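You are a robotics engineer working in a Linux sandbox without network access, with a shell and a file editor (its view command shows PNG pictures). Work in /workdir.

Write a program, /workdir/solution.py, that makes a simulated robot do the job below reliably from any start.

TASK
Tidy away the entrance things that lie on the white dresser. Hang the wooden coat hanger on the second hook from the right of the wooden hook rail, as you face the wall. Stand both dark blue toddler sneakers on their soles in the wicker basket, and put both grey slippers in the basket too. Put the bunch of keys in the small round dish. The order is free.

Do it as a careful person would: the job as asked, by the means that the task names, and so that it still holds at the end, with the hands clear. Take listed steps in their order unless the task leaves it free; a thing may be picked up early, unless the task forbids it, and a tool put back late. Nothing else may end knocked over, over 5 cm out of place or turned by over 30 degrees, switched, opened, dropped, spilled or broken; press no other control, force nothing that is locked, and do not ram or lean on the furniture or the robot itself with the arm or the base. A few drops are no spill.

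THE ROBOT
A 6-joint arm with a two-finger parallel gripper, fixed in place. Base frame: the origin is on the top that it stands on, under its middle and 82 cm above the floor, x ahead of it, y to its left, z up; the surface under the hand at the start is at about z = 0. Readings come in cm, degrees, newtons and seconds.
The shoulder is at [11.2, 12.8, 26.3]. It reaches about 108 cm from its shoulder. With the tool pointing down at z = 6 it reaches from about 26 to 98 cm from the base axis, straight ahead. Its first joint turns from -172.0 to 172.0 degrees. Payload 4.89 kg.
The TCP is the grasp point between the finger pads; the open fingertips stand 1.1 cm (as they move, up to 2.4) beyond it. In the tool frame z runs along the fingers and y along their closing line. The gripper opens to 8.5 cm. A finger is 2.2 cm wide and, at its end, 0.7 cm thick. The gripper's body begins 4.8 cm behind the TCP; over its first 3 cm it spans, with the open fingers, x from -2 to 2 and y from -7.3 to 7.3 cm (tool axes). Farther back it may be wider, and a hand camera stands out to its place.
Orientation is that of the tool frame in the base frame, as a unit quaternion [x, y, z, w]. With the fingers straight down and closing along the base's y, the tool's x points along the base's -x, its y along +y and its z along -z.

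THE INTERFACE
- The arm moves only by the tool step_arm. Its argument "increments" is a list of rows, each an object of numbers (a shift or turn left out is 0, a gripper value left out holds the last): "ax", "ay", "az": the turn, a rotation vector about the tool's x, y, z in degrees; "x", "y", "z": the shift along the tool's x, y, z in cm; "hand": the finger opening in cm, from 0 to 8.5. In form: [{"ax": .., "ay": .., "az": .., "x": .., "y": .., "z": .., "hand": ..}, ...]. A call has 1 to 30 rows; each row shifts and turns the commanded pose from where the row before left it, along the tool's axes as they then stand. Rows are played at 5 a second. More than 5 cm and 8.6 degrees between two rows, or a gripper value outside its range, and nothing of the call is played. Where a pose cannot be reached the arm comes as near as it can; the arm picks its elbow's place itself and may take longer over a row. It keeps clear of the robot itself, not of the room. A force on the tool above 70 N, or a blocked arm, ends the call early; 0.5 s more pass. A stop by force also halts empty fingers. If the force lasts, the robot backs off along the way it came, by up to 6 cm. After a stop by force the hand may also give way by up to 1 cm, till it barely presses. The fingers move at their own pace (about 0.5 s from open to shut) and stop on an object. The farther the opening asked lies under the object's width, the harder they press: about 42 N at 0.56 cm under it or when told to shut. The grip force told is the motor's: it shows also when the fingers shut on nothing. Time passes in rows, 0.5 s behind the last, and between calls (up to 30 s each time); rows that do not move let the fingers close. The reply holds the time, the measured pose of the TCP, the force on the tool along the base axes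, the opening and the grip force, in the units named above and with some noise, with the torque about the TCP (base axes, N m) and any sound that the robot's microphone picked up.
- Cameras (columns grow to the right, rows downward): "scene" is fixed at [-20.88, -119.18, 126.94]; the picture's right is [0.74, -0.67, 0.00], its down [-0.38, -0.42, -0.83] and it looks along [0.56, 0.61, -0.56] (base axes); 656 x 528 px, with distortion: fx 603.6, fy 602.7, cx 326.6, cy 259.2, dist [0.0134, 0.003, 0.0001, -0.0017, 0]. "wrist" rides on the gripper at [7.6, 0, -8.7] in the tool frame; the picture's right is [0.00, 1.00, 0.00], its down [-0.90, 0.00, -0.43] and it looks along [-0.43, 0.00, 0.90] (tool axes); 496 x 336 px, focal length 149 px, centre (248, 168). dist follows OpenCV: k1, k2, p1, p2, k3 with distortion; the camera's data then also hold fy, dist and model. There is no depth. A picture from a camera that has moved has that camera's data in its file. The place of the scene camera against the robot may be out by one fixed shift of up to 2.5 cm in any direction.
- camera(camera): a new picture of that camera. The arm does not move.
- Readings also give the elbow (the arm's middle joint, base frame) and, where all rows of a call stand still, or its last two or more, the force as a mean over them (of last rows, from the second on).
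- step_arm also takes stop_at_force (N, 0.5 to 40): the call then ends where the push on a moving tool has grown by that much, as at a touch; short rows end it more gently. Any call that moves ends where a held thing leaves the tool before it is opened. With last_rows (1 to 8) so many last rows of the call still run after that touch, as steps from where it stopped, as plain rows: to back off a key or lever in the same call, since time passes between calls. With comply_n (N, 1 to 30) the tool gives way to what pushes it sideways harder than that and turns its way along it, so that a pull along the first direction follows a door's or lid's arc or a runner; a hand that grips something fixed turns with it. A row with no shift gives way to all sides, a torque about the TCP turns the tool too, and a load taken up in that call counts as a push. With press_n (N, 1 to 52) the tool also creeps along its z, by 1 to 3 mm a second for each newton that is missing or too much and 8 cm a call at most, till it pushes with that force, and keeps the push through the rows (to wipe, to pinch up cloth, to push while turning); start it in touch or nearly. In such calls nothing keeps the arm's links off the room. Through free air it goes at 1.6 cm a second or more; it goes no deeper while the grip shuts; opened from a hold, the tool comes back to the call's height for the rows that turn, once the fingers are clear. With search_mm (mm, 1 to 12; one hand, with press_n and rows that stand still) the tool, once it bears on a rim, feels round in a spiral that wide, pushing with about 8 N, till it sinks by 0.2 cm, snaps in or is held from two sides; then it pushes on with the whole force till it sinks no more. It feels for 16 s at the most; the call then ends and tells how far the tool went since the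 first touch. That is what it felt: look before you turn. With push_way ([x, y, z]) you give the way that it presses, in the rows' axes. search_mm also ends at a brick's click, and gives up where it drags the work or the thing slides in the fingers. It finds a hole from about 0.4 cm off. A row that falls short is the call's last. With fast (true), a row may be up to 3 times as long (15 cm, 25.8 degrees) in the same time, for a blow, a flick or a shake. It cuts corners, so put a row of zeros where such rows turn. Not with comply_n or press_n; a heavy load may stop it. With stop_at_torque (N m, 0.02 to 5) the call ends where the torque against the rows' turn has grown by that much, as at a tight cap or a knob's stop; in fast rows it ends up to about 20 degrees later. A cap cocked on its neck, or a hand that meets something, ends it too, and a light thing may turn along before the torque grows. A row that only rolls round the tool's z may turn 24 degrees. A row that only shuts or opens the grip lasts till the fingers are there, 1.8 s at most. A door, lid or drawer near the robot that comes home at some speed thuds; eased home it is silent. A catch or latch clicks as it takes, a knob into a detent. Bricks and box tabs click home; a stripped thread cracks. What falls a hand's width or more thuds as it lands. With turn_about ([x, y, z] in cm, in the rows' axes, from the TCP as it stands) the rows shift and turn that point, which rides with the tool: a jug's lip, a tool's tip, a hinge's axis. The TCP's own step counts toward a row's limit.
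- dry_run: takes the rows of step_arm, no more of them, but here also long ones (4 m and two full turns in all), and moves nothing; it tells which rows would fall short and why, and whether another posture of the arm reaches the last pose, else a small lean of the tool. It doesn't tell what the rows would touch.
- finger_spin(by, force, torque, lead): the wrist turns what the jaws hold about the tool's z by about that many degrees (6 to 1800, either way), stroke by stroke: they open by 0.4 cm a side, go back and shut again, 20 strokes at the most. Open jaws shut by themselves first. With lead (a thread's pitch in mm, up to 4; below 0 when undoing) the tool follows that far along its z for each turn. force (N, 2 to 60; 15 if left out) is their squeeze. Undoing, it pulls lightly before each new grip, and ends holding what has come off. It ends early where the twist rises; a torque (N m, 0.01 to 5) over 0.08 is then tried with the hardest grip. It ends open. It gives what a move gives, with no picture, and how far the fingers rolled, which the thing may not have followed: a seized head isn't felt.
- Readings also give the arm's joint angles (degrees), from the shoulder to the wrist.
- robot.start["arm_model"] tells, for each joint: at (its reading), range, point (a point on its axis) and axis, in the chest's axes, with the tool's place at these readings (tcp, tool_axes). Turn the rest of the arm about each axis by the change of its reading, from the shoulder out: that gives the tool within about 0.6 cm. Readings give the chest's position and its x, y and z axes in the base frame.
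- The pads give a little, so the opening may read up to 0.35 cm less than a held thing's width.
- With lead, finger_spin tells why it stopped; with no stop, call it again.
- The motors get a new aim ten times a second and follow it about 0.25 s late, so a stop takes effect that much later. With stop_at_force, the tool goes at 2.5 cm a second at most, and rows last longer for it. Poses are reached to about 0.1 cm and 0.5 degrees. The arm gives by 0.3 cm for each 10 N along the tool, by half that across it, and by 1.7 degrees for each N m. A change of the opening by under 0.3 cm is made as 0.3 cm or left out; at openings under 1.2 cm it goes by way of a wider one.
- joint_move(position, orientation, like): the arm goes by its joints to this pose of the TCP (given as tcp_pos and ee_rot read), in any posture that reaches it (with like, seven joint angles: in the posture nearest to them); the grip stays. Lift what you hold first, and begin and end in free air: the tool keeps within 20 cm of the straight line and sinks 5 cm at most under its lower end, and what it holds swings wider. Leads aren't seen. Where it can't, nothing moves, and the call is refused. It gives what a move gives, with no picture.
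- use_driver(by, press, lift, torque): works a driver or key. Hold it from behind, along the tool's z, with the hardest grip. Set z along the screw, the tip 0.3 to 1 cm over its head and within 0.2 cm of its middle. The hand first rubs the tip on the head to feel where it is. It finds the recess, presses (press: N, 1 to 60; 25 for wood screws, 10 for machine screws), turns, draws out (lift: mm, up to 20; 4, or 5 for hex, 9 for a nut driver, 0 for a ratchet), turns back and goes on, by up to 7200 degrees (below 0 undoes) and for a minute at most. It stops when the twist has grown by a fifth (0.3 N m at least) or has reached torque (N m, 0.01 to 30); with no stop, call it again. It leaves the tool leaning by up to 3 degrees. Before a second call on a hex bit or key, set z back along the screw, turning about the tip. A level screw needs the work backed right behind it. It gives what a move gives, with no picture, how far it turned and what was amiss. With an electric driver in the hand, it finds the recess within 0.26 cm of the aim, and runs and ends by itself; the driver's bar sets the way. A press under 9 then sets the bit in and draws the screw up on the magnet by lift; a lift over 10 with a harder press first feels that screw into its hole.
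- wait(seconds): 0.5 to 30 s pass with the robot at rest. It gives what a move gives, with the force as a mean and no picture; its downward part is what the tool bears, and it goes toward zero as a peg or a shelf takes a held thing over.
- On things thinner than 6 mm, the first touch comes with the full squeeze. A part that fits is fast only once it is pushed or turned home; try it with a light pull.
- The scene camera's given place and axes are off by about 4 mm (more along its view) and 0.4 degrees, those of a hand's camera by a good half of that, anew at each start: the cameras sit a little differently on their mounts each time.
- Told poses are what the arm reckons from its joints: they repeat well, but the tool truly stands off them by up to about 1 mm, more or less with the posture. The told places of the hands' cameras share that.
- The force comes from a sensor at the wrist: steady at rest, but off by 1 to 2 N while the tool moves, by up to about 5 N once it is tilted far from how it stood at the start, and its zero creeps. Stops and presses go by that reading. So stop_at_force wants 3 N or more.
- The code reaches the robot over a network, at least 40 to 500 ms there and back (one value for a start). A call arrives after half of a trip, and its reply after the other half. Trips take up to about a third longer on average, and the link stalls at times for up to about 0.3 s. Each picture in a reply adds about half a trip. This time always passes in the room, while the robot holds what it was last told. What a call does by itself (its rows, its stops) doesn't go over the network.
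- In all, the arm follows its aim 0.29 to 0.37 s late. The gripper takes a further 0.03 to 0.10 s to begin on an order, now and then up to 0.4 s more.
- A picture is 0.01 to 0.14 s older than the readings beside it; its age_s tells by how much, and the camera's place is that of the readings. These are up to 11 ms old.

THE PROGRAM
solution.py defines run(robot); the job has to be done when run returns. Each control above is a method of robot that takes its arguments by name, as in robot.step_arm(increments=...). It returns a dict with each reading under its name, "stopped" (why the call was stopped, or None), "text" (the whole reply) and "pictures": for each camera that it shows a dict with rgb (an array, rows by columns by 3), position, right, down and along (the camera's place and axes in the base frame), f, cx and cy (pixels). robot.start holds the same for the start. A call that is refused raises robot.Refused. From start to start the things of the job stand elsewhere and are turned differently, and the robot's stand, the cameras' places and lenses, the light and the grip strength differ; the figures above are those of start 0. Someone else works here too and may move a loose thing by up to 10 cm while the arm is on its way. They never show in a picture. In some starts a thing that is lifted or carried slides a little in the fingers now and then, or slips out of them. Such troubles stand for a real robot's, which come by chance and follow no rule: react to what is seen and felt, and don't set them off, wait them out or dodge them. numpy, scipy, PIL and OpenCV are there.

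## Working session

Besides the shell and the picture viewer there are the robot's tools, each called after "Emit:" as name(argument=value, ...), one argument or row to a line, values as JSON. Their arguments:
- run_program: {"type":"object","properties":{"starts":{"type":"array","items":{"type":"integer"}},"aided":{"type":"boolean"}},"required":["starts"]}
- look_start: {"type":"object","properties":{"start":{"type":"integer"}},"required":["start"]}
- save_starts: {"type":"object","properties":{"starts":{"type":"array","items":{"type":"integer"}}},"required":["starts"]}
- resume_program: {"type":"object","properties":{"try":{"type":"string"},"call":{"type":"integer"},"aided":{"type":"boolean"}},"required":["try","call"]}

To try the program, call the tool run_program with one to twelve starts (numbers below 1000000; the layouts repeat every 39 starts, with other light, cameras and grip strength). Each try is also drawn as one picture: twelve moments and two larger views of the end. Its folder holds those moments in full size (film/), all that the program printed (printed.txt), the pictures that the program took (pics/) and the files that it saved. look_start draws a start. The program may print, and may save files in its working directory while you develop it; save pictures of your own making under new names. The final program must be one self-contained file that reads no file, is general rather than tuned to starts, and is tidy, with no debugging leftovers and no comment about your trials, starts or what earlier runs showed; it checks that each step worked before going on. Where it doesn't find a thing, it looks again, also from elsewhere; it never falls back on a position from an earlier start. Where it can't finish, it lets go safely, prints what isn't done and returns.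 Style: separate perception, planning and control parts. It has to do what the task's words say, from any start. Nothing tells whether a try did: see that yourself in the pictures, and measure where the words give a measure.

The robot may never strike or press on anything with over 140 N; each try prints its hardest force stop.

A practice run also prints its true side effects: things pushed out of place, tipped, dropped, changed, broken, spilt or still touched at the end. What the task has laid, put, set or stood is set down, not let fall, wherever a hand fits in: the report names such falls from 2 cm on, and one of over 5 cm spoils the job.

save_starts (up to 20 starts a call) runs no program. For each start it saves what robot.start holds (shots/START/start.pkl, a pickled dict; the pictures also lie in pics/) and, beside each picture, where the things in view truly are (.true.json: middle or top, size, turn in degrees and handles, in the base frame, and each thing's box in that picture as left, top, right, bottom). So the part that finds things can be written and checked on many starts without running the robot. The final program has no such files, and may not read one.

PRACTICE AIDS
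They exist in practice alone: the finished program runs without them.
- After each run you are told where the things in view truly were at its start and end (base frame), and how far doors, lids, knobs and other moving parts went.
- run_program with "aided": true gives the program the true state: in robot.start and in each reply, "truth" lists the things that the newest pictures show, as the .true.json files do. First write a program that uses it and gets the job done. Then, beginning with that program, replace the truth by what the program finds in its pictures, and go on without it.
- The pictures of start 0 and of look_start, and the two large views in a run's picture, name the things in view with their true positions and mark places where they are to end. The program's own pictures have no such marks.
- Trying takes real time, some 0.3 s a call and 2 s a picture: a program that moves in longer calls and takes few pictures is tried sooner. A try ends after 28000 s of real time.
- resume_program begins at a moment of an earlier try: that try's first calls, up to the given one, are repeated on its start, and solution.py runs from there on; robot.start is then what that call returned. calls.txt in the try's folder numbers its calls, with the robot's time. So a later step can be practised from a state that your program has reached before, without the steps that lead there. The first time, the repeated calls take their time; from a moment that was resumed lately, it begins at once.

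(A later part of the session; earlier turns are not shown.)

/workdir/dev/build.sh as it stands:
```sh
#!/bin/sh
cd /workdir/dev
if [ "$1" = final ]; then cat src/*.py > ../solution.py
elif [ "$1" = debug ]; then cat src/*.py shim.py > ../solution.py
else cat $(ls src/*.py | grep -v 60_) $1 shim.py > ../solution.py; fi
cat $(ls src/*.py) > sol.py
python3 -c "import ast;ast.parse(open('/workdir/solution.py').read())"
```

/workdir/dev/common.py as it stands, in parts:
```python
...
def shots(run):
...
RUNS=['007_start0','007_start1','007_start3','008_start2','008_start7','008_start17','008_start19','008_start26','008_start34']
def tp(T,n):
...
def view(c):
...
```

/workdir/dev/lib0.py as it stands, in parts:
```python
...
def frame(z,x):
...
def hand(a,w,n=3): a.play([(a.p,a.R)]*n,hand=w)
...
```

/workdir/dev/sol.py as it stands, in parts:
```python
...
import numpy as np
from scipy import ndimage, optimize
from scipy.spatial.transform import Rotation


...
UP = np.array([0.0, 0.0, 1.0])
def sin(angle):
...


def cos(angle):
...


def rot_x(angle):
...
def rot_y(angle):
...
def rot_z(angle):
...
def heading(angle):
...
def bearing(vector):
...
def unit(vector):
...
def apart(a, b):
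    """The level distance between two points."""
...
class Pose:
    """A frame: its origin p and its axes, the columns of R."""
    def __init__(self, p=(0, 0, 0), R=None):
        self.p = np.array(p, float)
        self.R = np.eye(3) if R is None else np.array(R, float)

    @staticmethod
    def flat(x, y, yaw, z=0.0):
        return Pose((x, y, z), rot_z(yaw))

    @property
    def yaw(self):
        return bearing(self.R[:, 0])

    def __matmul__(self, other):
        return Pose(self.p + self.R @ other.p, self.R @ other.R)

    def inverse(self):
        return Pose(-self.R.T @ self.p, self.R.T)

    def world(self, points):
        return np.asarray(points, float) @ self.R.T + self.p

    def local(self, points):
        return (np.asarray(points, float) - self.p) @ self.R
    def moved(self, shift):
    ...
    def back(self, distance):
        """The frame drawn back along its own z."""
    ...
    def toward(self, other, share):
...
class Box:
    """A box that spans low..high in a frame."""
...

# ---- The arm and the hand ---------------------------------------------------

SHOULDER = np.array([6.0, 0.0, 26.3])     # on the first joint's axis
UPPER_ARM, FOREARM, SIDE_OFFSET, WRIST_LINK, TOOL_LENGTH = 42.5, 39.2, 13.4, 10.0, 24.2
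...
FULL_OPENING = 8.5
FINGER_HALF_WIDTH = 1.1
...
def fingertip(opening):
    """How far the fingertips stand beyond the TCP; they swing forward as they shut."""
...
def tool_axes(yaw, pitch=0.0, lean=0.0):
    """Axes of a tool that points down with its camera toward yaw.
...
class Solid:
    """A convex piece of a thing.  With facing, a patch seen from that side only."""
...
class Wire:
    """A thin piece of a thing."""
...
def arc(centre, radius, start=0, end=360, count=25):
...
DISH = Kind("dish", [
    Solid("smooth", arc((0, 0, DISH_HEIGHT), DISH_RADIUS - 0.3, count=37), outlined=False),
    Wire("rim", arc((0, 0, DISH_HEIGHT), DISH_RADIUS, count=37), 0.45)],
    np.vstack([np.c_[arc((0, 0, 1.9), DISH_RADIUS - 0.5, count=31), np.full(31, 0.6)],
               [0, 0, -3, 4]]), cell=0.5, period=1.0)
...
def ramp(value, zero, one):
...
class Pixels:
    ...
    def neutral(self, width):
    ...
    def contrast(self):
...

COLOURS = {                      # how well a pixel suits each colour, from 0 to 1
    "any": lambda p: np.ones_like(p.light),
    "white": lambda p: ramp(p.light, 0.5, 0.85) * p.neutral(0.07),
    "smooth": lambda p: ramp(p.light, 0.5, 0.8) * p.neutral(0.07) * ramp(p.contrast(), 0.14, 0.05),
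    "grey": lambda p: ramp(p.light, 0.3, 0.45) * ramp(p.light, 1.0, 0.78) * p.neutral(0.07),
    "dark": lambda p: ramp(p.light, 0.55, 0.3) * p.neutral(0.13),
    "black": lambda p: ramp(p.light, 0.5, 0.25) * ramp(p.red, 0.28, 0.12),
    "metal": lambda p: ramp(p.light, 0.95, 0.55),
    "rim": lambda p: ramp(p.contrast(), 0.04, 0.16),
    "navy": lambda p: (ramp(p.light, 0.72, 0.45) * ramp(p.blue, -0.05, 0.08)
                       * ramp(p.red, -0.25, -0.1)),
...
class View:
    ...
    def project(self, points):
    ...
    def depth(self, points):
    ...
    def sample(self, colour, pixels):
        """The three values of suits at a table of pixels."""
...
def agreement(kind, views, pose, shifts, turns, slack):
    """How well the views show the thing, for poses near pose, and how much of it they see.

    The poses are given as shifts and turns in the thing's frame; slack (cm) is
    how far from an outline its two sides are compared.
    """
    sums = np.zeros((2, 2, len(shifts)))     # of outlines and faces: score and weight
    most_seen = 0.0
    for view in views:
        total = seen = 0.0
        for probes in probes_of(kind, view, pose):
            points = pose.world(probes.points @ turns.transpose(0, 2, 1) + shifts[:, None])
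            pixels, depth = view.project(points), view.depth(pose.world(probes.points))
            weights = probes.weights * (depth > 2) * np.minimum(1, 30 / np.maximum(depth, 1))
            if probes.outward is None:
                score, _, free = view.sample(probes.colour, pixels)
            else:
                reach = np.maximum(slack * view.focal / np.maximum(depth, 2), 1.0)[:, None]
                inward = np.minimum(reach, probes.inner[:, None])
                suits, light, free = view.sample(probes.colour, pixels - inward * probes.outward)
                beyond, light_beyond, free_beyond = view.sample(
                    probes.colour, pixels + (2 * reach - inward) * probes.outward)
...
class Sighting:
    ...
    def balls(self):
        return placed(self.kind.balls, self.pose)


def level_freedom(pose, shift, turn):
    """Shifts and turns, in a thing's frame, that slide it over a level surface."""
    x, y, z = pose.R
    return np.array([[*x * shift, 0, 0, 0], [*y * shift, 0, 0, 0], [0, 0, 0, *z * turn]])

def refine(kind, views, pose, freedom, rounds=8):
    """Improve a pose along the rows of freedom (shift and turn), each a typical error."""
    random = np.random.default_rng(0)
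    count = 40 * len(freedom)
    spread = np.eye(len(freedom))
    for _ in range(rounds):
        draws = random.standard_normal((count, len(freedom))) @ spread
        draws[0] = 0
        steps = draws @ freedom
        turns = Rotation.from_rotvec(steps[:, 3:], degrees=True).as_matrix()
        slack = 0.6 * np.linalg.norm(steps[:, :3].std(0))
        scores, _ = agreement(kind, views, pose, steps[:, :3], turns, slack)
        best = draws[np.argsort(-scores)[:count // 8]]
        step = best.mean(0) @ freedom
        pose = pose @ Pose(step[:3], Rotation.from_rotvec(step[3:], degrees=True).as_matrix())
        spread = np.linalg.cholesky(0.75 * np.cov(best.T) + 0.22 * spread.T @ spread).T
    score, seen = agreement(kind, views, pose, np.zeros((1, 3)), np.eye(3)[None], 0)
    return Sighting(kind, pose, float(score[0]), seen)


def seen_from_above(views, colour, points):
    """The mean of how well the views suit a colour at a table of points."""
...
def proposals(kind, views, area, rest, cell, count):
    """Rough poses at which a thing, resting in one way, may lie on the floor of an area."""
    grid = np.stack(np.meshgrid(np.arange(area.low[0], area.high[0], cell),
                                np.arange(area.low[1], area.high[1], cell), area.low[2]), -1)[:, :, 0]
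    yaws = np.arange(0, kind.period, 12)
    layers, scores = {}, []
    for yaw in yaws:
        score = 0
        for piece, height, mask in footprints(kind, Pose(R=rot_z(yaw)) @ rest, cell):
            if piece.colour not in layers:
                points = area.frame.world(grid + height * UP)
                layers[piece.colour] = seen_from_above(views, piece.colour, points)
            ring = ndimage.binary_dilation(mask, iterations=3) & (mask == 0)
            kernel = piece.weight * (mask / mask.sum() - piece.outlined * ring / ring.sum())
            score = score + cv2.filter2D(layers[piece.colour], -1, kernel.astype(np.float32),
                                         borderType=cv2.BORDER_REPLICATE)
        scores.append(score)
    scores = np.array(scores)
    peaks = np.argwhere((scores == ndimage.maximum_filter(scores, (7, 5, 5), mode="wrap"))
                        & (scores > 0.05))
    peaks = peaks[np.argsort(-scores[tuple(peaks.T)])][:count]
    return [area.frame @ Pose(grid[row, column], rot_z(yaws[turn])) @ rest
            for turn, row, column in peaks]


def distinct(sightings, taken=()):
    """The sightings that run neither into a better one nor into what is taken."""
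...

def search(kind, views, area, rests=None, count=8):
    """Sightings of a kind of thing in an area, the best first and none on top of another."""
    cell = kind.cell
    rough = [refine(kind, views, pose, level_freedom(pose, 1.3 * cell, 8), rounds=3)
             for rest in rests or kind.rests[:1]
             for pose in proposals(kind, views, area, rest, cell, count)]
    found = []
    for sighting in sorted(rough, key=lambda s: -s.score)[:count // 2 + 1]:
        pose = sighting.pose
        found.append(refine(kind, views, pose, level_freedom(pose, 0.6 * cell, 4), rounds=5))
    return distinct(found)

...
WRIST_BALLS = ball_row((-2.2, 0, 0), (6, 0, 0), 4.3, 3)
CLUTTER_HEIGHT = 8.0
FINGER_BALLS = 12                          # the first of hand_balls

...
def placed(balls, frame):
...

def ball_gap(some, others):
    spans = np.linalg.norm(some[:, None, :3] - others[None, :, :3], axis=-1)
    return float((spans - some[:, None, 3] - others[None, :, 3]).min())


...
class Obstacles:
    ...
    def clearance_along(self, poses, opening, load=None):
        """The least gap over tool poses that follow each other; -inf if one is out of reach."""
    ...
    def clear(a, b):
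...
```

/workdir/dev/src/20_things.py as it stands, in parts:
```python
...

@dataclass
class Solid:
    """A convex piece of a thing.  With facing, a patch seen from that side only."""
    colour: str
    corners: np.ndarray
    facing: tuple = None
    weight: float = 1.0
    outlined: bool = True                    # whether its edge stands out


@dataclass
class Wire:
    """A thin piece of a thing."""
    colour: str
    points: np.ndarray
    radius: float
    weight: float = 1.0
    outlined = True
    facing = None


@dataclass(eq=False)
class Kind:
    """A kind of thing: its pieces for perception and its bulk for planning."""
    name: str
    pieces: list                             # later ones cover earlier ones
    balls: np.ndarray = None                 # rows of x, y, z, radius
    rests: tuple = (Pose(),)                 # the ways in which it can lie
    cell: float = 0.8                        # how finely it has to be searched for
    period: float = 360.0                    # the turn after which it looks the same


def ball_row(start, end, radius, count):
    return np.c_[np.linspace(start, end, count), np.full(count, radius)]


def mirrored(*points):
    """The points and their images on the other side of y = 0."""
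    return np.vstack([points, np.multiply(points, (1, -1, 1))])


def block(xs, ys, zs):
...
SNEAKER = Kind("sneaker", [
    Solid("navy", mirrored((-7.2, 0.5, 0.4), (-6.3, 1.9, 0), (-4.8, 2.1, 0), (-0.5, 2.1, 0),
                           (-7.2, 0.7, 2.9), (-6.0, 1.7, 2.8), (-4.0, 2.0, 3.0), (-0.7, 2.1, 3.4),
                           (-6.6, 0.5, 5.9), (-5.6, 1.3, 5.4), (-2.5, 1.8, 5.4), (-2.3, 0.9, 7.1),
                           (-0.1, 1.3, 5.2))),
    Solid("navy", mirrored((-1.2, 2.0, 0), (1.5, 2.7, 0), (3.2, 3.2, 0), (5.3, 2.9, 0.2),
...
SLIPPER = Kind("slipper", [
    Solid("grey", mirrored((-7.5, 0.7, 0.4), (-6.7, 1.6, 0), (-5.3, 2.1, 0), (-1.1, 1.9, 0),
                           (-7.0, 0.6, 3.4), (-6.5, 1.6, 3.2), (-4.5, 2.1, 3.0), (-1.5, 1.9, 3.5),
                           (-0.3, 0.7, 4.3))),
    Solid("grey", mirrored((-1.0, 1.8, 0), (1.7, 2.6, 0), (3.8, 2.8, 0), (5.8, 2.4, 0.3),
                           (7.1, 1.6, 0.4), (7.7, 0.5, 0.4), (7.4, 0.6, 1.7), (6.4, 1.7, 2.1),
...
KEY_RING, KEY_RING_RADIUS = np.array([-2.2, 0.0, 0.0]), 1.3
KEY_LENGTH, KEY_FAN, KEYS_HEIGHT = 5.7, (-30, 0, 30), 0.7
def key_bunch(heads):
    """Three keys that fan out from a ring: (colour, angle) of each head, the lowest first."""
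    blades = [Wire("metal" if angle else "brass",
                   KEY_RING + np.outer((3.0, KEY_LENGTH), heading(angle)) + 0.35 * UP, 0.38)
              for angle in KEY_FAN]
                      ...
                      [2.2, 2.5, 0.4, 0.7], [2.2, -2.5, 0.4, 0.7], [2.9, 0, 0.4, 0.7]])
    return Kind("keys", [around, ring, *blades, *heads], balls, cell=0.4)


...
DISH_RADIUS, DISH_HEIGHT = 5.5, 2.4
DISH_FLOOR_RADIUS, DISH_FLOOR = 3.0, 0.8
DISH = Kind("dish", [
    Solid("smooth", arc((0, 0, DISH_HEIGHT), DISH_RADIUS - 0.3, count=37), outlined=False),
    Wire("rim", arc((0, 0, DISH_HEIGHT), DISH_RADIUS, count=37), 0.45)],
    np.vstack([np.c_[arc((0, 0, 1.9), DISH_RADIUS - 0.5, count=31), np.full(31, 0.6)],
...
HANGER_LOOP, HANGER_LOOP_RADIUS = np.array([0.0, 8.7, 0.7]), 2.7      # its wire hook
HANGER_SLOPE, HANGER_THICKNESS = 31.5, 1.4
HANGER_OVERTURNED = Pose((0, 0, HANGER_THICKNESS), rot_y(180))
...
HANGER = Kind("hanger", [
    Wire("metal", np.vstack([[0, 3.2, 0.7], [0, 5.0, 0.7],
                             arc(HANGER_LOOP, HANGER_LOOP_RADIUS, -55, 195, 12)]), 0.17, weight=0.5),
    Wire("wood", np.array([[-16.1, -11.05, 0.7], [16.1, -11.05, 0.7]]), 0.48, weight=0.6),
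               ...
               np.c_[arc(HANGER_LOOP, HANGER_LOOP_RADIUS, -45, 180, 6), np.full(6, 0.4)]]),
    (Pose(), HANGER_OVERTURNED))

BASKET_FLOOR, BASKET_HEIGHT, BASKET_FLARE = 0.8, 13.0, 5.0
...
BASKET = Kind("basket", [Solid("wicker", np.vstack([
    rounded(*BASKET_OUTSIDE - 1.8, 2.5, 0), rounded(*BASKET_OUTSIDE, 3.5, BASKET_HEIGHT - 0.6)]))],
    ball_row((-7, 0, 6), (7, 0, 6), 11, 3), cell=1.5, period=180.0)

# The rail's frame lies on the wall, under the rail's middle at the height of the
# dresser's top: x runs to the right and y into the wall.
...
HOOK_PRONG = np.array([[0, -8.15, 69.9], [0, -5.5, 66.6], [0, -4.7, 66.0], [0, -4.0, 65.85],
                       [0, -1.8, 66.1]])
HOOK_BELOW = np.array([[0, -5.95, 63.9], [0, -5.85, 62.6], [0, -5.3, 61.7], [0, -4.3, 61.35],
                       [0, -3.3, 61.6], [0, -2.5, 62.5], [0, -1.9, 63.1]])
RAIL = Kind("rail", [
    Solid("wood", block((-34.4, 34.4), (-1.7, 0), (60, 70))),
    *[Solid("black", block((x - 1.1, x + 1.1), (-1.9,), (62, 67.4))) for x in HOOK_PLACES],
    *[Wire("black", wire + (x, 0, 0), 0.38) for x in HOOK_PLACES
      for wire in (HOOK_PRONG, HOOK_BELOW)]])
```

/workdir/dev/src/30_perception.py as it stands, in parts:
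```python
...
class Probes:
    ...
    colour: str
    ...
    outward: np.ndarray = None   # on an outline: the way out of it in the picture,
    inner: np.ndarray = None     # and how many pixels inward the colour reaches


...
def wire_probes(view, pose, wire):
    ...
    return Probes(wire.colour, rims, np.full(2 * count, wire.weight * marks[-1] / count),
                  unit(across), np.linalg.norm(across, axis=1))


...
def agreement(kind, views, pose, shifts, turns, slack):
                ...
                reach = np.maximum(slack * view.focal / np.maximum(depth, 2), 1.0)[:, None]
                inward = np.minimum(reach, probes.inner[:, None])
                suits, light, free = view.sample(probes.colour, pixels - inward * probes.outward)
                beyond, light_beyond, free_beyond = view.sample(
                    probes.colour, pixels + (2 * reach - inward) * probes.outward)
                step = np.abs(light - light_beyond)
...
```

```bash
cd /workdir/dev; cat > t6.py <<'E'
from common import *; import sol,time,sys
from sol import *
D=[]
for r in RUNS:
    S=[c for c in shots(r) if c['cam']=='wrist']; T={}
    for c in S[:8]: T.update(c['T'])
    D.append(([c for c in S if 'survey' in c['tag']],[c for c in S if 'dish' in c['tag']],T))
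def test(name):
    tr=[];fa=[];cl=[];er=[]
    for C,C2,T in D:
        for c in C+C2: view(c)._maps.clear()
        wall=tp(T,'fourth hook rail hook'); p=tp(T,'key dish')
        F=search(DISH,[view(c) for c in C],Box(wall,(-40,-78,0),(80,0,0)))
        tr.append(max([f.score for f in F if apart(f.pose.p,p.p)<1.5],default=0)); fa.append(max([f.score for f in F if apart(f.pose.p,p.p)>3],default=0))
        p=tp(C2[0]['T'],'key dish'); F=search(DISH,[view(C2[0])],Box(Pose(p.p),(-15,-15,0),(15,15,0))); cl.append(F[0].score); er.append(apart(F[0].pose.p,p.p))
    print(name,'true',np.round(tr,2),'false %.2f'%max(fa),'close',np.round(cl,2),'err %.2f'%max(er))
ring=lambda r:arc((0,0,2.4),r,count=37)
DISH.pieces=[Solid('smooth',ring(5.1))]; test('solid5.1')
DISH.pieces=[Solid('smooth',ring(5.0)),Wire('rim',ring(5.5),.5)]; test('both')
DISH.pieces=[Solid('smooth',ring(5.0)),Wire('rim',ring(5.5),.7)]; test('both .7')
def line(p):
    l=np.log(p.light); return ramp(cv2.morphologyEx(l,cv2.MORPH_BLACKHAT,np.ones((5,5),np.uint8)),.02,.12)
old=COLOURS['rim']; COLOURS['rim']=line
DISH.pieces=[Solid('smooth',ring(5.0)),Wire('rim',ring(5.5),.15)]; test('blackhat')
DISH.pieces=[Solid('smooth',ring(5.0),outlined=False),Wire('rim',ring(5.5),.15)]; test('blackhat only')
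E
python3 t6.py
```

```text
solid5.1 true [0.   0.   0.56 0.47 0.   0.5  0.48 0.   0.  ] false 0.42 close [0.35 0.54 0.55 0.48 0.58 0.57 0.45 0.37 0.61] err 15.68
both true [0.5  0.45 0.5  0.44 0.   0.5  0.45 0.5  0.49] false 0.43 close [0.48 0.44 0.42 0.44 0.45 0.44 0.43 0.43 0.44] err 0.43
both .7 true [0.45 0.41 0.42 0.41 0.   0.47 0.42 0.43 0.42] false 0.42 close [0.4  0.39 0.37 0.39 0.4  0.38 0.38 0.38 0.37] err 0.74
blackhat true [0.47 0.49 0.56 0.45 0.   0.44 0.45 0.55 0.52] false 0.39 close [0.47 0.59 0.56 0.52 0.57 0.55 0.52 0.52 0.57] err 0.26
blackhat only true [0.48 0.52 0.56 0.48 0.   0.   0.45 0.57 0.55] false 0.37 close [0.47 0.64 0.63 0.56 0.64 0.59 0.6  0.53 0.63] err 0.25
```

```bash
cd /workdir/dev; python3 - <<'E'
s=open('t6.py').read()
s=s[:s.index("DISH.pieces=[Solid('smooth',ring(5.1))]")]+'''
def mk(k,lo,hi):
  def line(p):
    l=np.log(p.light); c=cv2.morphologyEx(l,cv2.MORPH_CLOSE,np.ones((5,5),np.uint8))
    g=np.hypot(cv2.Sobel(c,-1,1,0),cv2.Sobel(c,-1,0,1))/8
    v=cv2.GaussianBlur(c-l+k*g,(0,0),.5)
    return np.maximum(v-lo,0)/(np.maximum(v-lo,0)+hi)
  return line
for k,lo,hi,r in ((1,.01,.04,.3),(1,.01,.04,.5),(2,.015,.04,.4),(1,.015,.02,.4)):
  COLOURS['rim']=mk(k,lo,hi)
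  DISH.pieces=[Solid('smooth',ring(5.0),outlined=False),Wire('rim',ring(5.5),r)]; test(str((k,lo,hi,r)))
'''
open('t6.py','w').write(s)
s=open('src/30_perception.py').read()
s=s.replace("inward = np.minimum(reach, probes.inner[:, None])","inward = probes.inner[:, None] if probes.thin else np.minimum(reach, probes.inner[:, None])")
s=s.replace("pixels + (2 * reach - inward) * probes.outward","pixels + np.maximum(2 * reach - inward, reach) * probes.outward")
s=s.replace("    inner: np.ndarray = None     # and how many pixels inward the colour reaches\n","    inner: np.ndarray = None     # and how many pixels inward the middle lies\n    thin: bool = False\n")
s=s.replace("unit(across), np.linalg.norm(across, axis=1))","unit(across), np.linalg.norm(across, axis=1), thin=True)")
open('src/30_perception.py','w').write(s)
E
./build.sh final; python3 t6.py
```

```text
(1, 0.01, 0.04, 0.3) true [0.49 0.5  0.54 0.48 0.   0.   0.5  0.55 0.51] false 0.36 close [0.5  0.6  0.59 0.56 0.64 0.56 0.6  0.53 0.61] err 0.34
(1, 0.01, 0.04, 0.5) true [0.54 0.54 0.57 0.52 0.   0.   0.53 0.59 0.55] false 0.38 close [0.56 0.63 0.62 0.59 0.69 0.6  0.63 0.59 0.66] err 0.32
(2, 0.015, 0.04, 0.4) true [0.5  0.52 0.56 0.51 0.   0.   0.53 0.57 0.53] false 0.37 close [0.51 0.6  0.59 0.57 0.67 0.57 0.62 0.54 0.61] err 0.30
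(1, 0.015, 0.02, 0.4) true [0.53 0.55 0.59 0.54 0.   0.   0.54 0.61 0.56] false 0.38 close [0.55 0.67 0.64 0.62 0.71 0.63 0.66 0.61 0.68] err 0.31
```

```bash
cd /workdir/dev; python3 - <<'E'
s=open('src/20_things.py').read()
s=s.replace('''    Solid("smooth", arc((0, 0, DISH_HEIGHT), DISH_RADIUS - 0.3, count=37), outlined=False),
    Wire("rim", arc((0, 0, DISH_HEIGHT), DISH_RADIUS, count=37), 0.45)],''','''    Solid("smooth", arc((0, 0, DISH_HEIGHT), DISH_RADIUS - 0.5), weight=0.4, outlined=False),
    Wire("line", arc((0, 0, DISH_HEIGHT), DISH_RADIUS, count=37), 0.4)],''')
s=s.replace('''    Wire("metal", np.vstack([[0, 3.2, 0.7]''','''    Wire("line", np.vstack([[0, 3.2, 0.7]''').replace("-55, 195, 12)]), 0.17, weight=0.5)","-55, 195, 12)]), 0.25)")
s=s.replace('''    period: float = 360.0                    # the turn after which it looks the same
''','''    period: float = 360.0                    # the turn after which it looks the same
    convincing: float = 0.45                 # the score from which on a sighting counts

    @property
    def corners(self):
        return np.vstack([piece.corners for piece in self.pieces
                          if isinstance(piece, Solid) and piece.outlined])
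''')
s=s.replace("balls, cell=0.4)","balls, cell=0.4, convincing=0.38)").replace("(Pose(), HANGER_OVERTURNED))","(Pose(), HANGER_OVERTURNED), convincing=0.35)").replace("cell=1.5, period=180.0)","cell=1.5, period=180.0, convincing=0.55)")
s=s.replace('''      for wire in (HOOK_PRONG, HOOK_BELOW)]])''','''      for wire in (HOOK_PRONG, HOOK_BELOW)]],
    ball_row((-30, -3, 65), (30, -3, 65), 5, 9))''')
open('src/20_things.py','w').write(s)

s=open('src/30_perception.py').read()
s=s.replace('''    "rim": lambda p: ramp(p.contrast(), 0.04, 0.16),
''','''    "line": lambda p: 1 - 0.02 / np.maximum(p.lines() + 0.005, 0.02),
''')
s=s.replace('''

COLOURS = {''','''
    def lines(self):
        """The depth of thin dark lines, and the steepness of steps."""
        light = np.log(self.light)
        filled = cv2.morphologyEx(light, cv2.MORPH_CLOSE, np.ones((5, 5), np.uint8))
        steep = np.hypot(cv2.Sobel(filled, -1, 1, 0), cv2.Sobel(filled, -1, 0, 1)) / 8
        return cv2.GaussianBlur(filled - light + steep, (0, 0), 0.5)


COLOURS = {''')
s=s.replace('''    "metal":''','''    "clutter": lambda p: np.maximum(ramp(p.light, 0.4, 0.28), 1 - p.neutral(0.12))
    * (1 - COLOURS["wicker"](p)) * (1 - COLOURS["wood"](p)),
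    "metal":''')
s=s.replace("weights = probes.weights * (depth > 2) * np.minimum(1, 30 / np.maximum(depth, 1))","weights = probes.weights * (depth > 2) * nearness")
s=s.replace('''        total = seen = 0.0
''','''        total = seen = 0.0
        nearness = min(1.0, 30 / np.linalg.norm(pose.world(kind.balls[:, :3]) - view.frame.p, axis=1).min())
''')
s=s.replace('''def refine(kind, views, pose, freedom, rounds=8):
    """Improve a pose along the rows of freedom (shift and turn), each a typical error."""
''','''def full_freedom(shift, turn):
    return np.diag([shift] * 3 + [turn] * 3)


def clearest(views, points, count=3):
    """The few views that show the points from nearest and most fully."""
    def worth(view):
        free = view.sample("any", view.project(points)[None])[2] * (view.depth(points) > 2)
        return free.mean() ** 2 / np.linalg.norm(points.mean(0) - view.frame.p) ** 2

    return sorted(views, key=worth, reverse=True)[:count]


def refine(kind, views, pose, freedom, rounds=8):
    """Improve a pose along the rows of freedom (shift and turn), each a typical error."""
    views = clearest(views, pose.world(kind.balls[:, :3]))
''')
s=s.replace('''        return placed(self.kind.balls, self.pose)
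''','''        return placed(self.kind.balls, self.pose)

    @property
    def convincing(self):
        return self.score > self.kind.convincing and self.seen > 0.4
''')
a=s.index('def search(')
s=s[:a]+'''def search(kind, views, area, rests=(Pose(),), count=8):
    """Sightings of a kind of thing on the floor of an area, the best first."""
    rough = [refine(kind, views, pose, level_freedom(pose, 1.3 * kind.cell, 8), rounds=3)
             for rest in rests for pose in proposals(kind, views, area, rest, kind.cell, count)]
    rough.sort(key=lambda sighting: -sighting.score)
    return distinct([refine(kind, views, s.pose, level_freedom(s.pose, 0.6 * kind.cell, 4), rounds=5)
                     for s in rough[:count // 2 + len(rests)]])


def around(point, reach, height=0.0):
    """The square area about a point."""
    return Box(Pose((point[0], point[1], 0)), (-reach, -reach, height), (reach, reach, height))


def find_rail(views, wall):
    """The best sighting of the rail on a wall that is roughly known."""
    starts = [wall @ Pose((x, y, 0)) for x in np.arange(-27.5, 28, 5.5) for y in (-5, 0, 5)]
    still = np.zeros((1, 3)), np.eye(3)[None]
    starts.sort(key=lambda pose: -agreement(RAIL, views, pose, *still, slack=3)[0][0])
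    return max((refine(RAIL, views, pose, level_freedom(pose, 2.5, 2)) for pose in starts[:3]),
               key=lambda sighting: sighting.score)


def find_clutter(views, area, known):
    """Balls that fill what stands in an area besides the known things."""
    cell, heights = 1.6, np.arange(0.8, CLUTTER_HEIGHT - 1, 1.6)
    grid = area.floor(cell)
    top = np.zeros(grid.shape[:2])
    for below, height in zip([0, *heights], heights):
        points = grid + height * UP
        shown = empty = 0
        for view in views:
            suits, _, free = view.sample("clutter", view.project(points))
            counts = (free > 0.99) & (view.depth(points) > 2)
            shown, empty = shown + counts, empty + counts * (1 - suits)
        top[(shown >= 2) & (empty < 0.28 * shown) & (top == below)] = height
    top[~ndimage.binary_opening(top > 0, np.ones((2, 2)))] = 0
    balls = np.c_[(grid + top[..., None] * UP)[top > 0], np.full((top > 0).sum(), 0.9)]
    for thing in known:
        spans = np.linalg.norm(balls[:, None, :2] - thing[:, :2], axis=-1) - thing[:, 3]
        balls = balls[spans.min(1) > 2.0]
    return balls
'''
s=s.replace('''    grid = np.stack(np.meshgrid(np.arange(area.low[0], area.high[0], cell),
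                                np.arange(area.low[1], area.high[1], cell), area.low[2]), -1)[:, :, 0]
''','''    grid = area.floor(cell)
''').replace('''                points = area.frame.world(grid + height * UP)
                layers[piece.colour] = seen_from_above(views, piece.colour, points)''','''                layers[piece.colour] = seen_from_above(views, piece.colour, grid + height * UP)''')
s=s.replace("return [area.frame @ Pose(grid[row, column], rot_z(yaws[turn])) @ rest\n","return [Pose(grid[row, column], area.frame.R @ rot_z(yaws[turn])) @ rest\n")
open('src/30_perception.py','w').write(s)

s=open('src/10_geometry.py').read()
s=s.replace('''

# ---- The arm and the hand''','''
    def floor(self, cell):
        """A table of points over its bottom face."""
        xs, ys = (np.arange(self.low[axis], self.high[axis], cell) for axis in (0, 1))
        return self.frame.world(np.stack(np.meshgrid(xs, ys, self.low[2]), -1)[:, :, 0])


# ---- The arm and the hand''')
s=s.replace('''    def __matmul__''','''    @property
    def tilt(self):
        """How far its z leans from the vertical."""
        return float(np.degrees(np.arccos(np.clip(self.R[2, 2], -1, 1))))

    def __matmul__''')
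open('src/10_geometry.py','w').write(s)

s=open('src/40_planning.py').read()
s=s.replace('''def ball_gap(some, others):
    spans = np.linalg.norm(some[:, None, :3] - others[None, :, :3], axis=-1)
    return float((spans - some[:, None, 3] - others[None, :, 3]).min())''','''def ball_gap(some, others):
    spans = cdist(some[:, :3], others[:, :3]) - some[:, 3:] - others[:, 3]
    return float(spans.min(initial=np.inf))''')
a=s.index('@dataclass\nclass Grasp')
s=s[:a]+'''@dataclass
class Grasp:
    """Where the tool takes a thing, how wide it opens, and where it comes from."""
    tool: Pose
    opening: float
    hover: Pose
    near: Pose

    @staticmethod
    def at(tool, opening, run=7.0):
        return Grasp(tool, opening, tool.back(run).moved((13 - run) * UP), tool.back(run))

    def carried(self, motion):
        """The same grasp of the thing after it has made a motion."""
        return Grasp(motion @ self.tool, self.opening, motion @ self.hover, motion @ self.near)

    def clearance(self, obstacles, enough):
        gap = obstacles.clearance_along([self.tool], self.opening)
        if gap < enough:
            return gap
        poses = [self.hover, *way_in(self.near, self.tool, 4)]
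        return obstacles.clearance_along(poses, self.opening)


@dataclass
class Drop:
    """Where the tool sets a thing down, and where it comes from."""
    tool: Pose
    hover: Pose


def way_in(hover, tool, steps=5):
    return [hover.toward(tool, share) for share in np.linspace(0, 1, steps)]


def best_of(options, clearance_of, enough, least=0.0):
    """The cheapest (cost, option) that is clear enough, else the best trade of both.

    clearance_of takes an option and the gap under which it is of no interest.
    """
    best, best_value = None, -np.inf
    for cost, option in sorted(options, key=lambda pair: pair[0]):
        wanted = max(least, (best_value + cost) / 30)
        if wanted >= enough:
            break
        gap = clearance_of(option, wanted)
        if gap >= wanted:
            best, best_value = option, 30 * min(gap, enough) - cost
    return best


def best_grasp(options, make, obstacles, enough, least=0.0):
    option = best_of(options, lambda o, wanted: make(*o).clearance(obstacles, wanted), enough, least)
    return None if option is None else make(*option)


def low_grasp(point, yaw, pitch, opening, lean=0.0):
    """A grasp whose open fingertips reach down to the height of the point."""
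    low_corner = FINGER_HALF_WIDTH * abs(sin(pitch)) + opening / 2 * abs(sin(lean))
    tips = Pose(np.add(point, low_corner * UP), tool_axes(yaw, pitch, lean))
    return Grasp.at(tips.back(fingertip(opening)), opening, run=5.0)


# ---- Shoes ------------------------------------------------------------------

def roll_of(shoe):
    """How far a shoe is rolled about its length."""
    return bearing((shoe.R[2, 2], shoe.R[2, 1]))


def plan_shoe_grasp(sighting, obstacles):
    """Take a shoe across its waist, tilting only as far as room and reach ask."""
    kind, shoe = sighting.kind, sighting.pose
    roll = roll_of(shoe)
    square = (roll + 45) % 90 - 45                   # the lean at which the pads lie flat on it
    if abs(roll) < 45:
        places = [(-2.3, 0, 4.0), (-3.8, 0, 4.0)] if kind is SNEAKER else [(-2.3, 0, 2.9), (-3.8, 0, 2.9)]
    else:
        places = [(1.5, 0, 2.1), (2.8, 0, 1.9)] if kind is SNEAKER else [(0.5, 0, 2.0), (2.2, 0, 1.6)]
    options = []
    for flip, place, skew, (opening, aside), pitch, lean in itertools.product(
            (0, 180), places, (0, -7, 7), ((7.2, 0), (6.2, 0), (7.8, 1.1), (7.8, -1.1)),
            (0, 12, 24, 36, -12, -24), (0, 8, -8, 16, -16, 24, -24, 32, -32)):
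        askew = abs(lean - square * cos(flip))
        cost = (10 * (flip > 0) + 6 * (place != places[0]) + abs(skew) + 8 * (opening != 7.2)
                + 0.5 * abs(pitch) + 1.2 * askew)
        options.append((cost, (flip, place, skew, opening, aside, pitch, lean)))

    def grasp(flip, place, skew, opening, aside, pitch, lean):
        point = shoe.world(place) + aside * heading(shoe.yaw + 90)
        low_corner = fingertip(4) + (opening / 2 + 0.7) * abs(sin(lean)) + 0.4 * abs(sin(pitch))
        point[2] = max(point[2], sighting.floor + low_corner + 0.5)
        return Grasp.at(Pose(point, tool_axes(shoe.yaw + flip + skew, pitch, lean)), opening)

    return best_grasp(options, grasp, obstacles, enough=1.2, least=-0.3)


def plan_shoe_drop(kind, hold, width, frame, spots, obstacles, most_tilt, leans=28):
    """Set a held shoe down across a frame's x, on one of its spots: (cost, x, y).

    hold is the shoe's pose in the tool frame, and width the opening that frees it.
    Beside a wall the hand only has room if it leans away, and the shoe with it.
    """
    load, corners = placed(kind.balls, hold), hold.world(kind.corners)
    middle = hold.world(kind.corners.mean(0) * UP)
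    toe_turn = bearing(tool_axes(0) @ hold.R[:, 0])
    options = []
    for toe, lean, pitch in itertools.product((90, -90), range(-leans, leans + 1, 4),
                                              range(-36, 37, 6)):
        axes = frame.R @ tool_axes(toe - toe_turn, pitch, lean)
        shoe = Pose(R=axes @ hold.R)
        slope = np.degrees(np.arcsin(abs(shoe.R[2, 0])))
        if shoe.tilt <= most_tilt and slope < 20:
            cost = (1.5 if kind is SNEAKER else 0.3) * abs(roll_of(shoe)) + 1.5 * slope \\
                + 0.2 * abs(lean) + 0.1 * abs(pitch)
            options += [(cost + extra, (axes, x, y)) for extra, x, y in spots]

    def drop(axes, x, y):
        spot = frame.world((x, y, 0)) - axes @ middle
        spot[2] = frame.p[2] - (corners @ axes.T)[:, 2].min()
        return Drop(Pose(spot, axes), Pose(spot + (BASKET_HEIGHT + 2.0) * UP, axes))

    def clearance(option, wanted):
        d = drop(*option)
        gap = obstacles.clearance_along([d.tool], width)
        if gap < wanted:
            return gap
        return min(gap, obstacles.clearance_along(way_in(d.hover, d.tool), width - 1, load) + 0.4)

    option = best_of(options, clearance, enough=0.7, least=-0.6)
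    return None if option is None else drop(*option)


def basket_spots(kind):
    """Slippers go to the basket's ends; that leaves its middle for the sneakers to stand in."""
    slots = (10.8, 10.4, 9.6, 8.5, 6.5, 4.0, 0.0) if kind is SLIPPER else (
        3.75, 4.3, 3.2, 5.2, 2.2, 0.0, 6.5, 8.0)
    return [(12 * abs(slot - slots[0]) + 5 * abs(across), side * slot, across)
            for slot in slots for side in (1, -1) for across in (0, 0.8, -0.8)]


def plan_free_spot(wall, obstacles):
    """A frame on the dresser, in easy reach and as far as can be from everything."""
    robot = wall.local(SHOULDER)
    spots = [p for p in Box(wall, (-30, robot[1] + 2, 0), (60, -30, 0)).floor(3).reshape(-1, 3)
             if 42 < apart(p, SHOULDER) < 80]
    spot = max(spots, key=lambda p: obstacles.gap(np.array([[*p[:2], 3, 0]])))
    return Pose(spot, rot_z(bearing(spot - SHOULDER) + 90))


# ---- The hanger -------------------------------------------------------------

# The way of the loop's middle onto a hook, in the hook's frame, and how far the
# hanger's foot is swung out from the wall, so that its wood clears the lower prong.
THREADING = np.array([[0.0, -16.0, 70.5, 26], [0.0, -9.5, 70.5, 26], [0.0, -8.0, 69.6, 26],
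                      [0.2, -6.8, 68.1, 26], [0.5, -6.1, 66.5, 26], [0.6, -5.4, 65.2, 23],
                      [0.5, -4.8, 64.3, 14]])


def hanger_at(hook, overturned, x, y, z, swing):
    axes = rot_x(90 - swing) @ rot_y(180 * overturned)
    return hook @ Pose(np.array([-x if overturned else x, y, z]) - axes @ HANGER_LOOP, axes)


def plan_threading(hook, hold):
    """Tool poses that bring a held hanger before the bare wall, to the hook and onto it."""
    overturned = hold.R[2, 2] > 0
    return [hanger_at(hook, overturned, *step) @ hold.inverse()
            for step in (THREADING[0] - (0, 2, 12, 0), *THREADING)]


def plan_hanger_grasp(sighting, obstacles, hook, at_wall):
    """Take an arm of the hanger near its middle, so that the hand can also hang it up."""
    hanger = sighting.pose
    face_up = hanger if hanger.tilt < 90 else hanger @ HANGER_OVERTURNED
    options = [(2.5 * (out - 5.5) + abs(pitch) + 2 * abs(lean), (side, out, pitch, lean))
               for side, out, pitch, lean in itertools.product(
                   (-1, 1), (5.5, 6.5, 7.5, 9, 10.5), range(-24, 33, 4), (0, 5, -5, 10, -10))]

    def grasp(side, out, pitch, lean):
        point = face_up.world((side * out, -0.98 - (out - 5) * np.tan(np.radians(HANGER_SLOPE)), 0))
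        inward = face_up.R @ (-side * cos(HANGER_SLOPE), sin(HANGER_SLOPE), 0)
        rise = 0.15 + (fingertip(3.5) - fingertip(6.2)) * cos(pitch)
        return low_grasp(point + rise * UP, bearing(inward), pitch, 6.2, lean)

    def clearance(option, wanted):
        g = grasp(*option)
        gap = g.clearance(obstacles, wanted)
        if gap < wanted:
            return gap
        return min(gap, at_wall.clearance_along(plan_threading(hook, g.tool.inverse() @ hanger), 6.2))

    option = best_of(options, clearance, enough=1.2)
    return None if option is None else grasp(*option)


# ---- The keys ---------------------------------------------------------------

def plan_keys_pinch(sighting, obstacles):
    """Pinch the flat keys between their ring and a key's tip; that takes an upright hand."""
    options = [(0.2 * abs(angle) + 2 * pitch, (angle, side, pitch))
               for angle, side, pitch in itertools.product(KEY_FAN, (90, -90), (0, 4))]

    def grasp(angle, side, pitch):
        middle = sighting.pose.world(KEY_RING + (KEY_LENGTH - KEY_RING_RADIUS) / 2 * heading(angle))
        yaw = sighting.pose.yaw + angle + side
        return low_grasp((*middle[:2], 0), yaw, pitch, FULL_OPENING)

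    return best_grasp(options, grasp, obstacles, enough=1.0, least=0.2)


def plan_keys_slide(sighting, obstacles, wall):
    """Press the shut fingers on the keys and draw them to where they can be pinched.

    Gives the grasp and the shift.  The keys go no nearer to the dresser's front
    edge than they, or the robot, already are.
    """
    keys = sighting.pose
    inward = bearing(SHOULDER - keys.p)
    front = min(wall.local(keys.p)[1], wall.local(SHOULDER)[1])

    def room(shift, wanted):
        end = replace(sighting, pose=keys.moved(shift))
        if wall.local(end.pose.p)[1] < front or plan_keys_pinch(end, obstacles) is None:
            return -np.inf
        start = obstacles.gap(sighting.balls)
        way = min(obstacles.gap(sighting.balls + (*share * shift, 0)) for share in np.linspace(0.2, 1, 9))
        return way if way < start - 0.1 else max(way, 1.0)

    shifts = [(length + 0.1 * abs(turn), length * heading(inward + turn))
              for length in range(4, 32, 2) for turn in range(-75, 76, 15)
              if apart(keys.p + length * heading(inward + turn), SHOULDER) < 88]
    shift = best_of(shifts, room, enough=1.5, least=0.2)
    if shift is None:
        return None

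    def press(turn, pitch):
        axes = tool_axes(inward + 180 + turn, pitch)
        edge = (-FINGER_HALF_WIDTH * np.sign(pitch), 0, fingertip(0))
        return Grasp.at(Pose(keys.world((-0.6, 0.4, KEYS_HEIGHT)) - axes @ edge, axes), 0.0, run=4.0)

    def clearance(option, wanted):
        g = press(*option)
        return min(g.clearance(obstacles, wanted), g.carried(Pose(shift / 2)).clearance(obstacles, wanted),
                   g.carried(Pose(shift)).clearance(obstacles, wanted))

    options = [(pitch + 0.1 * abs(turn), (turn, pitch))
               for pitch in range(5, 61, 5) for turn in range(-40, 41, 5)]
    option = best_of(options, clearance, enough=1.0)
    return None if option is None else (press(*option), shift)


def plan_keys_drop(dish, hold, width, obstacles):
    """Lower the keys over the dish's middle till the opened fingertips are just over its side."""
    outward = bearing(dish.p - SHOULDER)
    middle = hold.world((-0.1, 0, 0.35))
    tips = block((-FINGER_HALF_WIDTH, FINGER_HALF_WIDTH), (-width / 2 - 0.7, width / 2 + 0.7),
                 (fingertip(width - 1),))

    def drop(turn, pitch):
        axes = tool_axes(outward + turn, pitch)
        reach = (tips - middle) @ axes.T
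        side = np.interp(np.hypot(reach[:, 0], reach[:, 1]), (DISH_FLOOR_RADIUS, DISH_RADIUS),
                         (DISH_FLOOR, DISH_HEIGHT))
        tool = Pose(dish.p + (side - reach[:, 2]).max() * UP - axes @ middle, axes)
        return Drop(tool, tool.back(4).moved(8 * UP))

    def clearance(option, wanted):
        d = drop(*option)
        return obstacles.clearance_along(way_in(d.hover, d.tool, 3), width)

    options = [(pitch + 0.02 * abs(turn), (turn, pitch))
               for pitch in range(0, 61, 3) for turn in range(-180, 180, 5 if pitch else 20)]
    option = best_of(options, clearance, enough=1.0)
    return None if option is None else drop(*option)
'''
s=s.replace('CLUTTER_HEIGHT = 8.0\n','')
open('src/40_planning.py','w').write(s)
s=open('src/20_things.py').read()
s=s.replace("# The rail's frame lies","CLUTTER_HEIGHT = 8.0                         # nothing else on the dresser is higher\n\n# The rail's frame lies")
open('src/20_things.py','w').write(s)
s=open('src/30_perception.py').read()
s=s.replace('''    @property
    def convincing(self):''','''    @property
    def floor(self):
        """The height of its lowest point."""
        return float(self.pose.world(self.kind.corners)[:, 2].min())

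    @property
    def convincing(self):''')
open('src/30_perception.py','w').write(s)
s=open('src/00_head.py').read()
s=s.replace("from scipy import ndimage, optimize\n","from scipy import ndimage\nfrom scipy.spatial.distance import cdist\n")
open('src/00_head.py','w').write(s)
E
./build.sh final; cat > t7.py <<'E'
from common import *; import sol,time,sys
from sol import *
for r in RUNS:
    S=[c for c in shots(r) if c['cam']=='wrist']; T={}
    for c in S[:8]: T.update(c['T'])
    wall=tp(T,'fourth hook rail hook'); t=time.time()
    b=search(BASKET,[view(c) for c in S[:3]],around((0,0),110))[0].pose
    if b.local((0,0,0))[1]>0: b=b@Pose(R=rot_z(180))
    f=find_rail([view(S[3])],b@Pose((-6.75,19.9,0))); e=wall.inverse()@f.pose
    g=refine(RAIL,[view(S[3]),view(S[4])],f.pose,level_freedom(f.pose,.6,.6)); e2=wall.inverse()@g.pose
    print(r,'%.1fs %.2f'%(time.time()-t,f.score),e.p.round(2),round(e.yaw,1),'| %.2f'%g.score,e2.world((13.75,-5,0)).round(2)-(13.75,-5,0),round(e2.yaw,1))
E
python3 t7.py
```

```text
007_start0 1.1s 0.53 [-0.19 -0.37  0.  ] 0.6 | 0.48 [-0.26  0.13  0.  ] 0.4
007_start1 1.0s 0.50 [-0.15 -0.36  0.  ] 0.1 | 0.46 [-0.16 -0.26  0.  ] 0.0
007_start3 1.1s 0.51 [ 0.16 -0.52  0.  ] -0.4 | 0.45 [-0.1  -0.49  0.  ] -0.4
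008_start2 1.0s 0.50 [ 0.04 -0.46  0.  ] 0.5 | 0.50 [ 0.07 -0.33  0.  ] 0.5
008_start7 1.0s 0.47 [-0.36  1.16  0.  ] 0.0 | 0.46 [-0.21 -0.39  0.  ] 0.1
008_start17 1.0s 0.50 [-0.07 -0.47  0.  ] 0.2 | 0.45 [-0.35 -0.11  0.  ] 0.2
008_start19 0.9s 0.50 [-0.49  0.71  0.  ] 0.9 | 0.43 [-0.15 -0.45  0.  ] -0.2
008_start26 0.9s 0.48 [-0.34 -0.51  0.  ] -0.2 | 0.45 [-0.23 -0.18  0.  ] 0.2
008_start34 0.9s 0.50 [-0.22 -0.3   0.  ] -0.0 | 0.47 [-0.19 -0.48  0.  ] -0.1
```

```bash
cd /workdir/dev; cat > t8.py <<'E'
from common import *; import sol,time,sys
from sol import *
D=[]
for r in RUNS:
    S=[c for c in shots(r) if c['cam']=='wrist']; T={}
    for c in S[:8]: T.update(c['T'])
    D+=[(view(c),tp(T,'fourth hook rail hook')) for c in S[3:5]]
names='half z0 z1 yf yb pw pz0 pz1 py sp dx'.split()
x=np.r_[34.4,60,70,-1.7,0,1.1,62,67.4,-1.9,13.75,0,HOOK_PRONG[:,1:].ravel(),HOOK_BELOW[:,1:].ravel()]
x0=x.copy()
def f(x):
    half,z0,z1,yf,yb,pw,pz0,pz1,py,sp,dx=x[:11]; P=np.c_[np.zeros(5),x[11:21].reshape(5,2)]; J=np.c_[np.zeros(7),x[21:].reshape(7,2)]
    H=13.75+dx+sp*np.arange(-3,2)
    RAIL.pieces=[Solid('wood',block((H[2]-half,H[2]+half),(yf,yb),(z0,z1)))]+[Solid('black',block((h-pw,h+pw),(py,),(pz0,pz1))) for h in H]+[Wire('black',w+(h,0,0),.38) for h in H for w in (P,J)]
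    return np.mean([agreement(RAIL,[v],p,np.zeros((1,3)),np.eye(3)[None],.2)[0][0] for v,p in D])-1e-3*((x-x0)**2).sum()
best=f(x); print(best)
for step in (.3,.2,.1,.1,.05):
    for i in range(len(x)):
        for sg in (1,-1):
            y=x.copy(); y[i]+=sg*step*(.3 if i==9 else 1); c=f(y)
            if c>best: best=c; x=y; break
    print(best)
print(dict(zip(names,x[:11].round(2).tolist()))); print(x[11:21].reshape(5,2).round(2).tolist()); print(x[21:].reshape(7,2).round(2).tolist())
E
python3 t8.py
```

```text
0.42280917744621466
0.49401068676525495
0.5026084086213747
0.5088636717015436
0.5134060707832754
0.5148353818239181
{'half': 34.3, 'z0': 60.3, 'z1': 69.75, 'yf': -2.2, 'yb': -0.55, 'pw': 0.8, 'pz0': 62.15, 'pz1': 66.7, 'py': -2.15, 'sp': 13.93, 'dx': 0.0}
[[-8.5, 69.85], [-5.7, 66.7], [-4.25, 66.1], [-3.9, 65.75], [-1.6, 66.25]]
[[-6.05, 63.7], [-6.05, 62.4], [-5.1, 61.4], [-4.15, 61.35], [-3.45, 61.7], [-2.1, 62.5], [-2.1, 63.3]]
```

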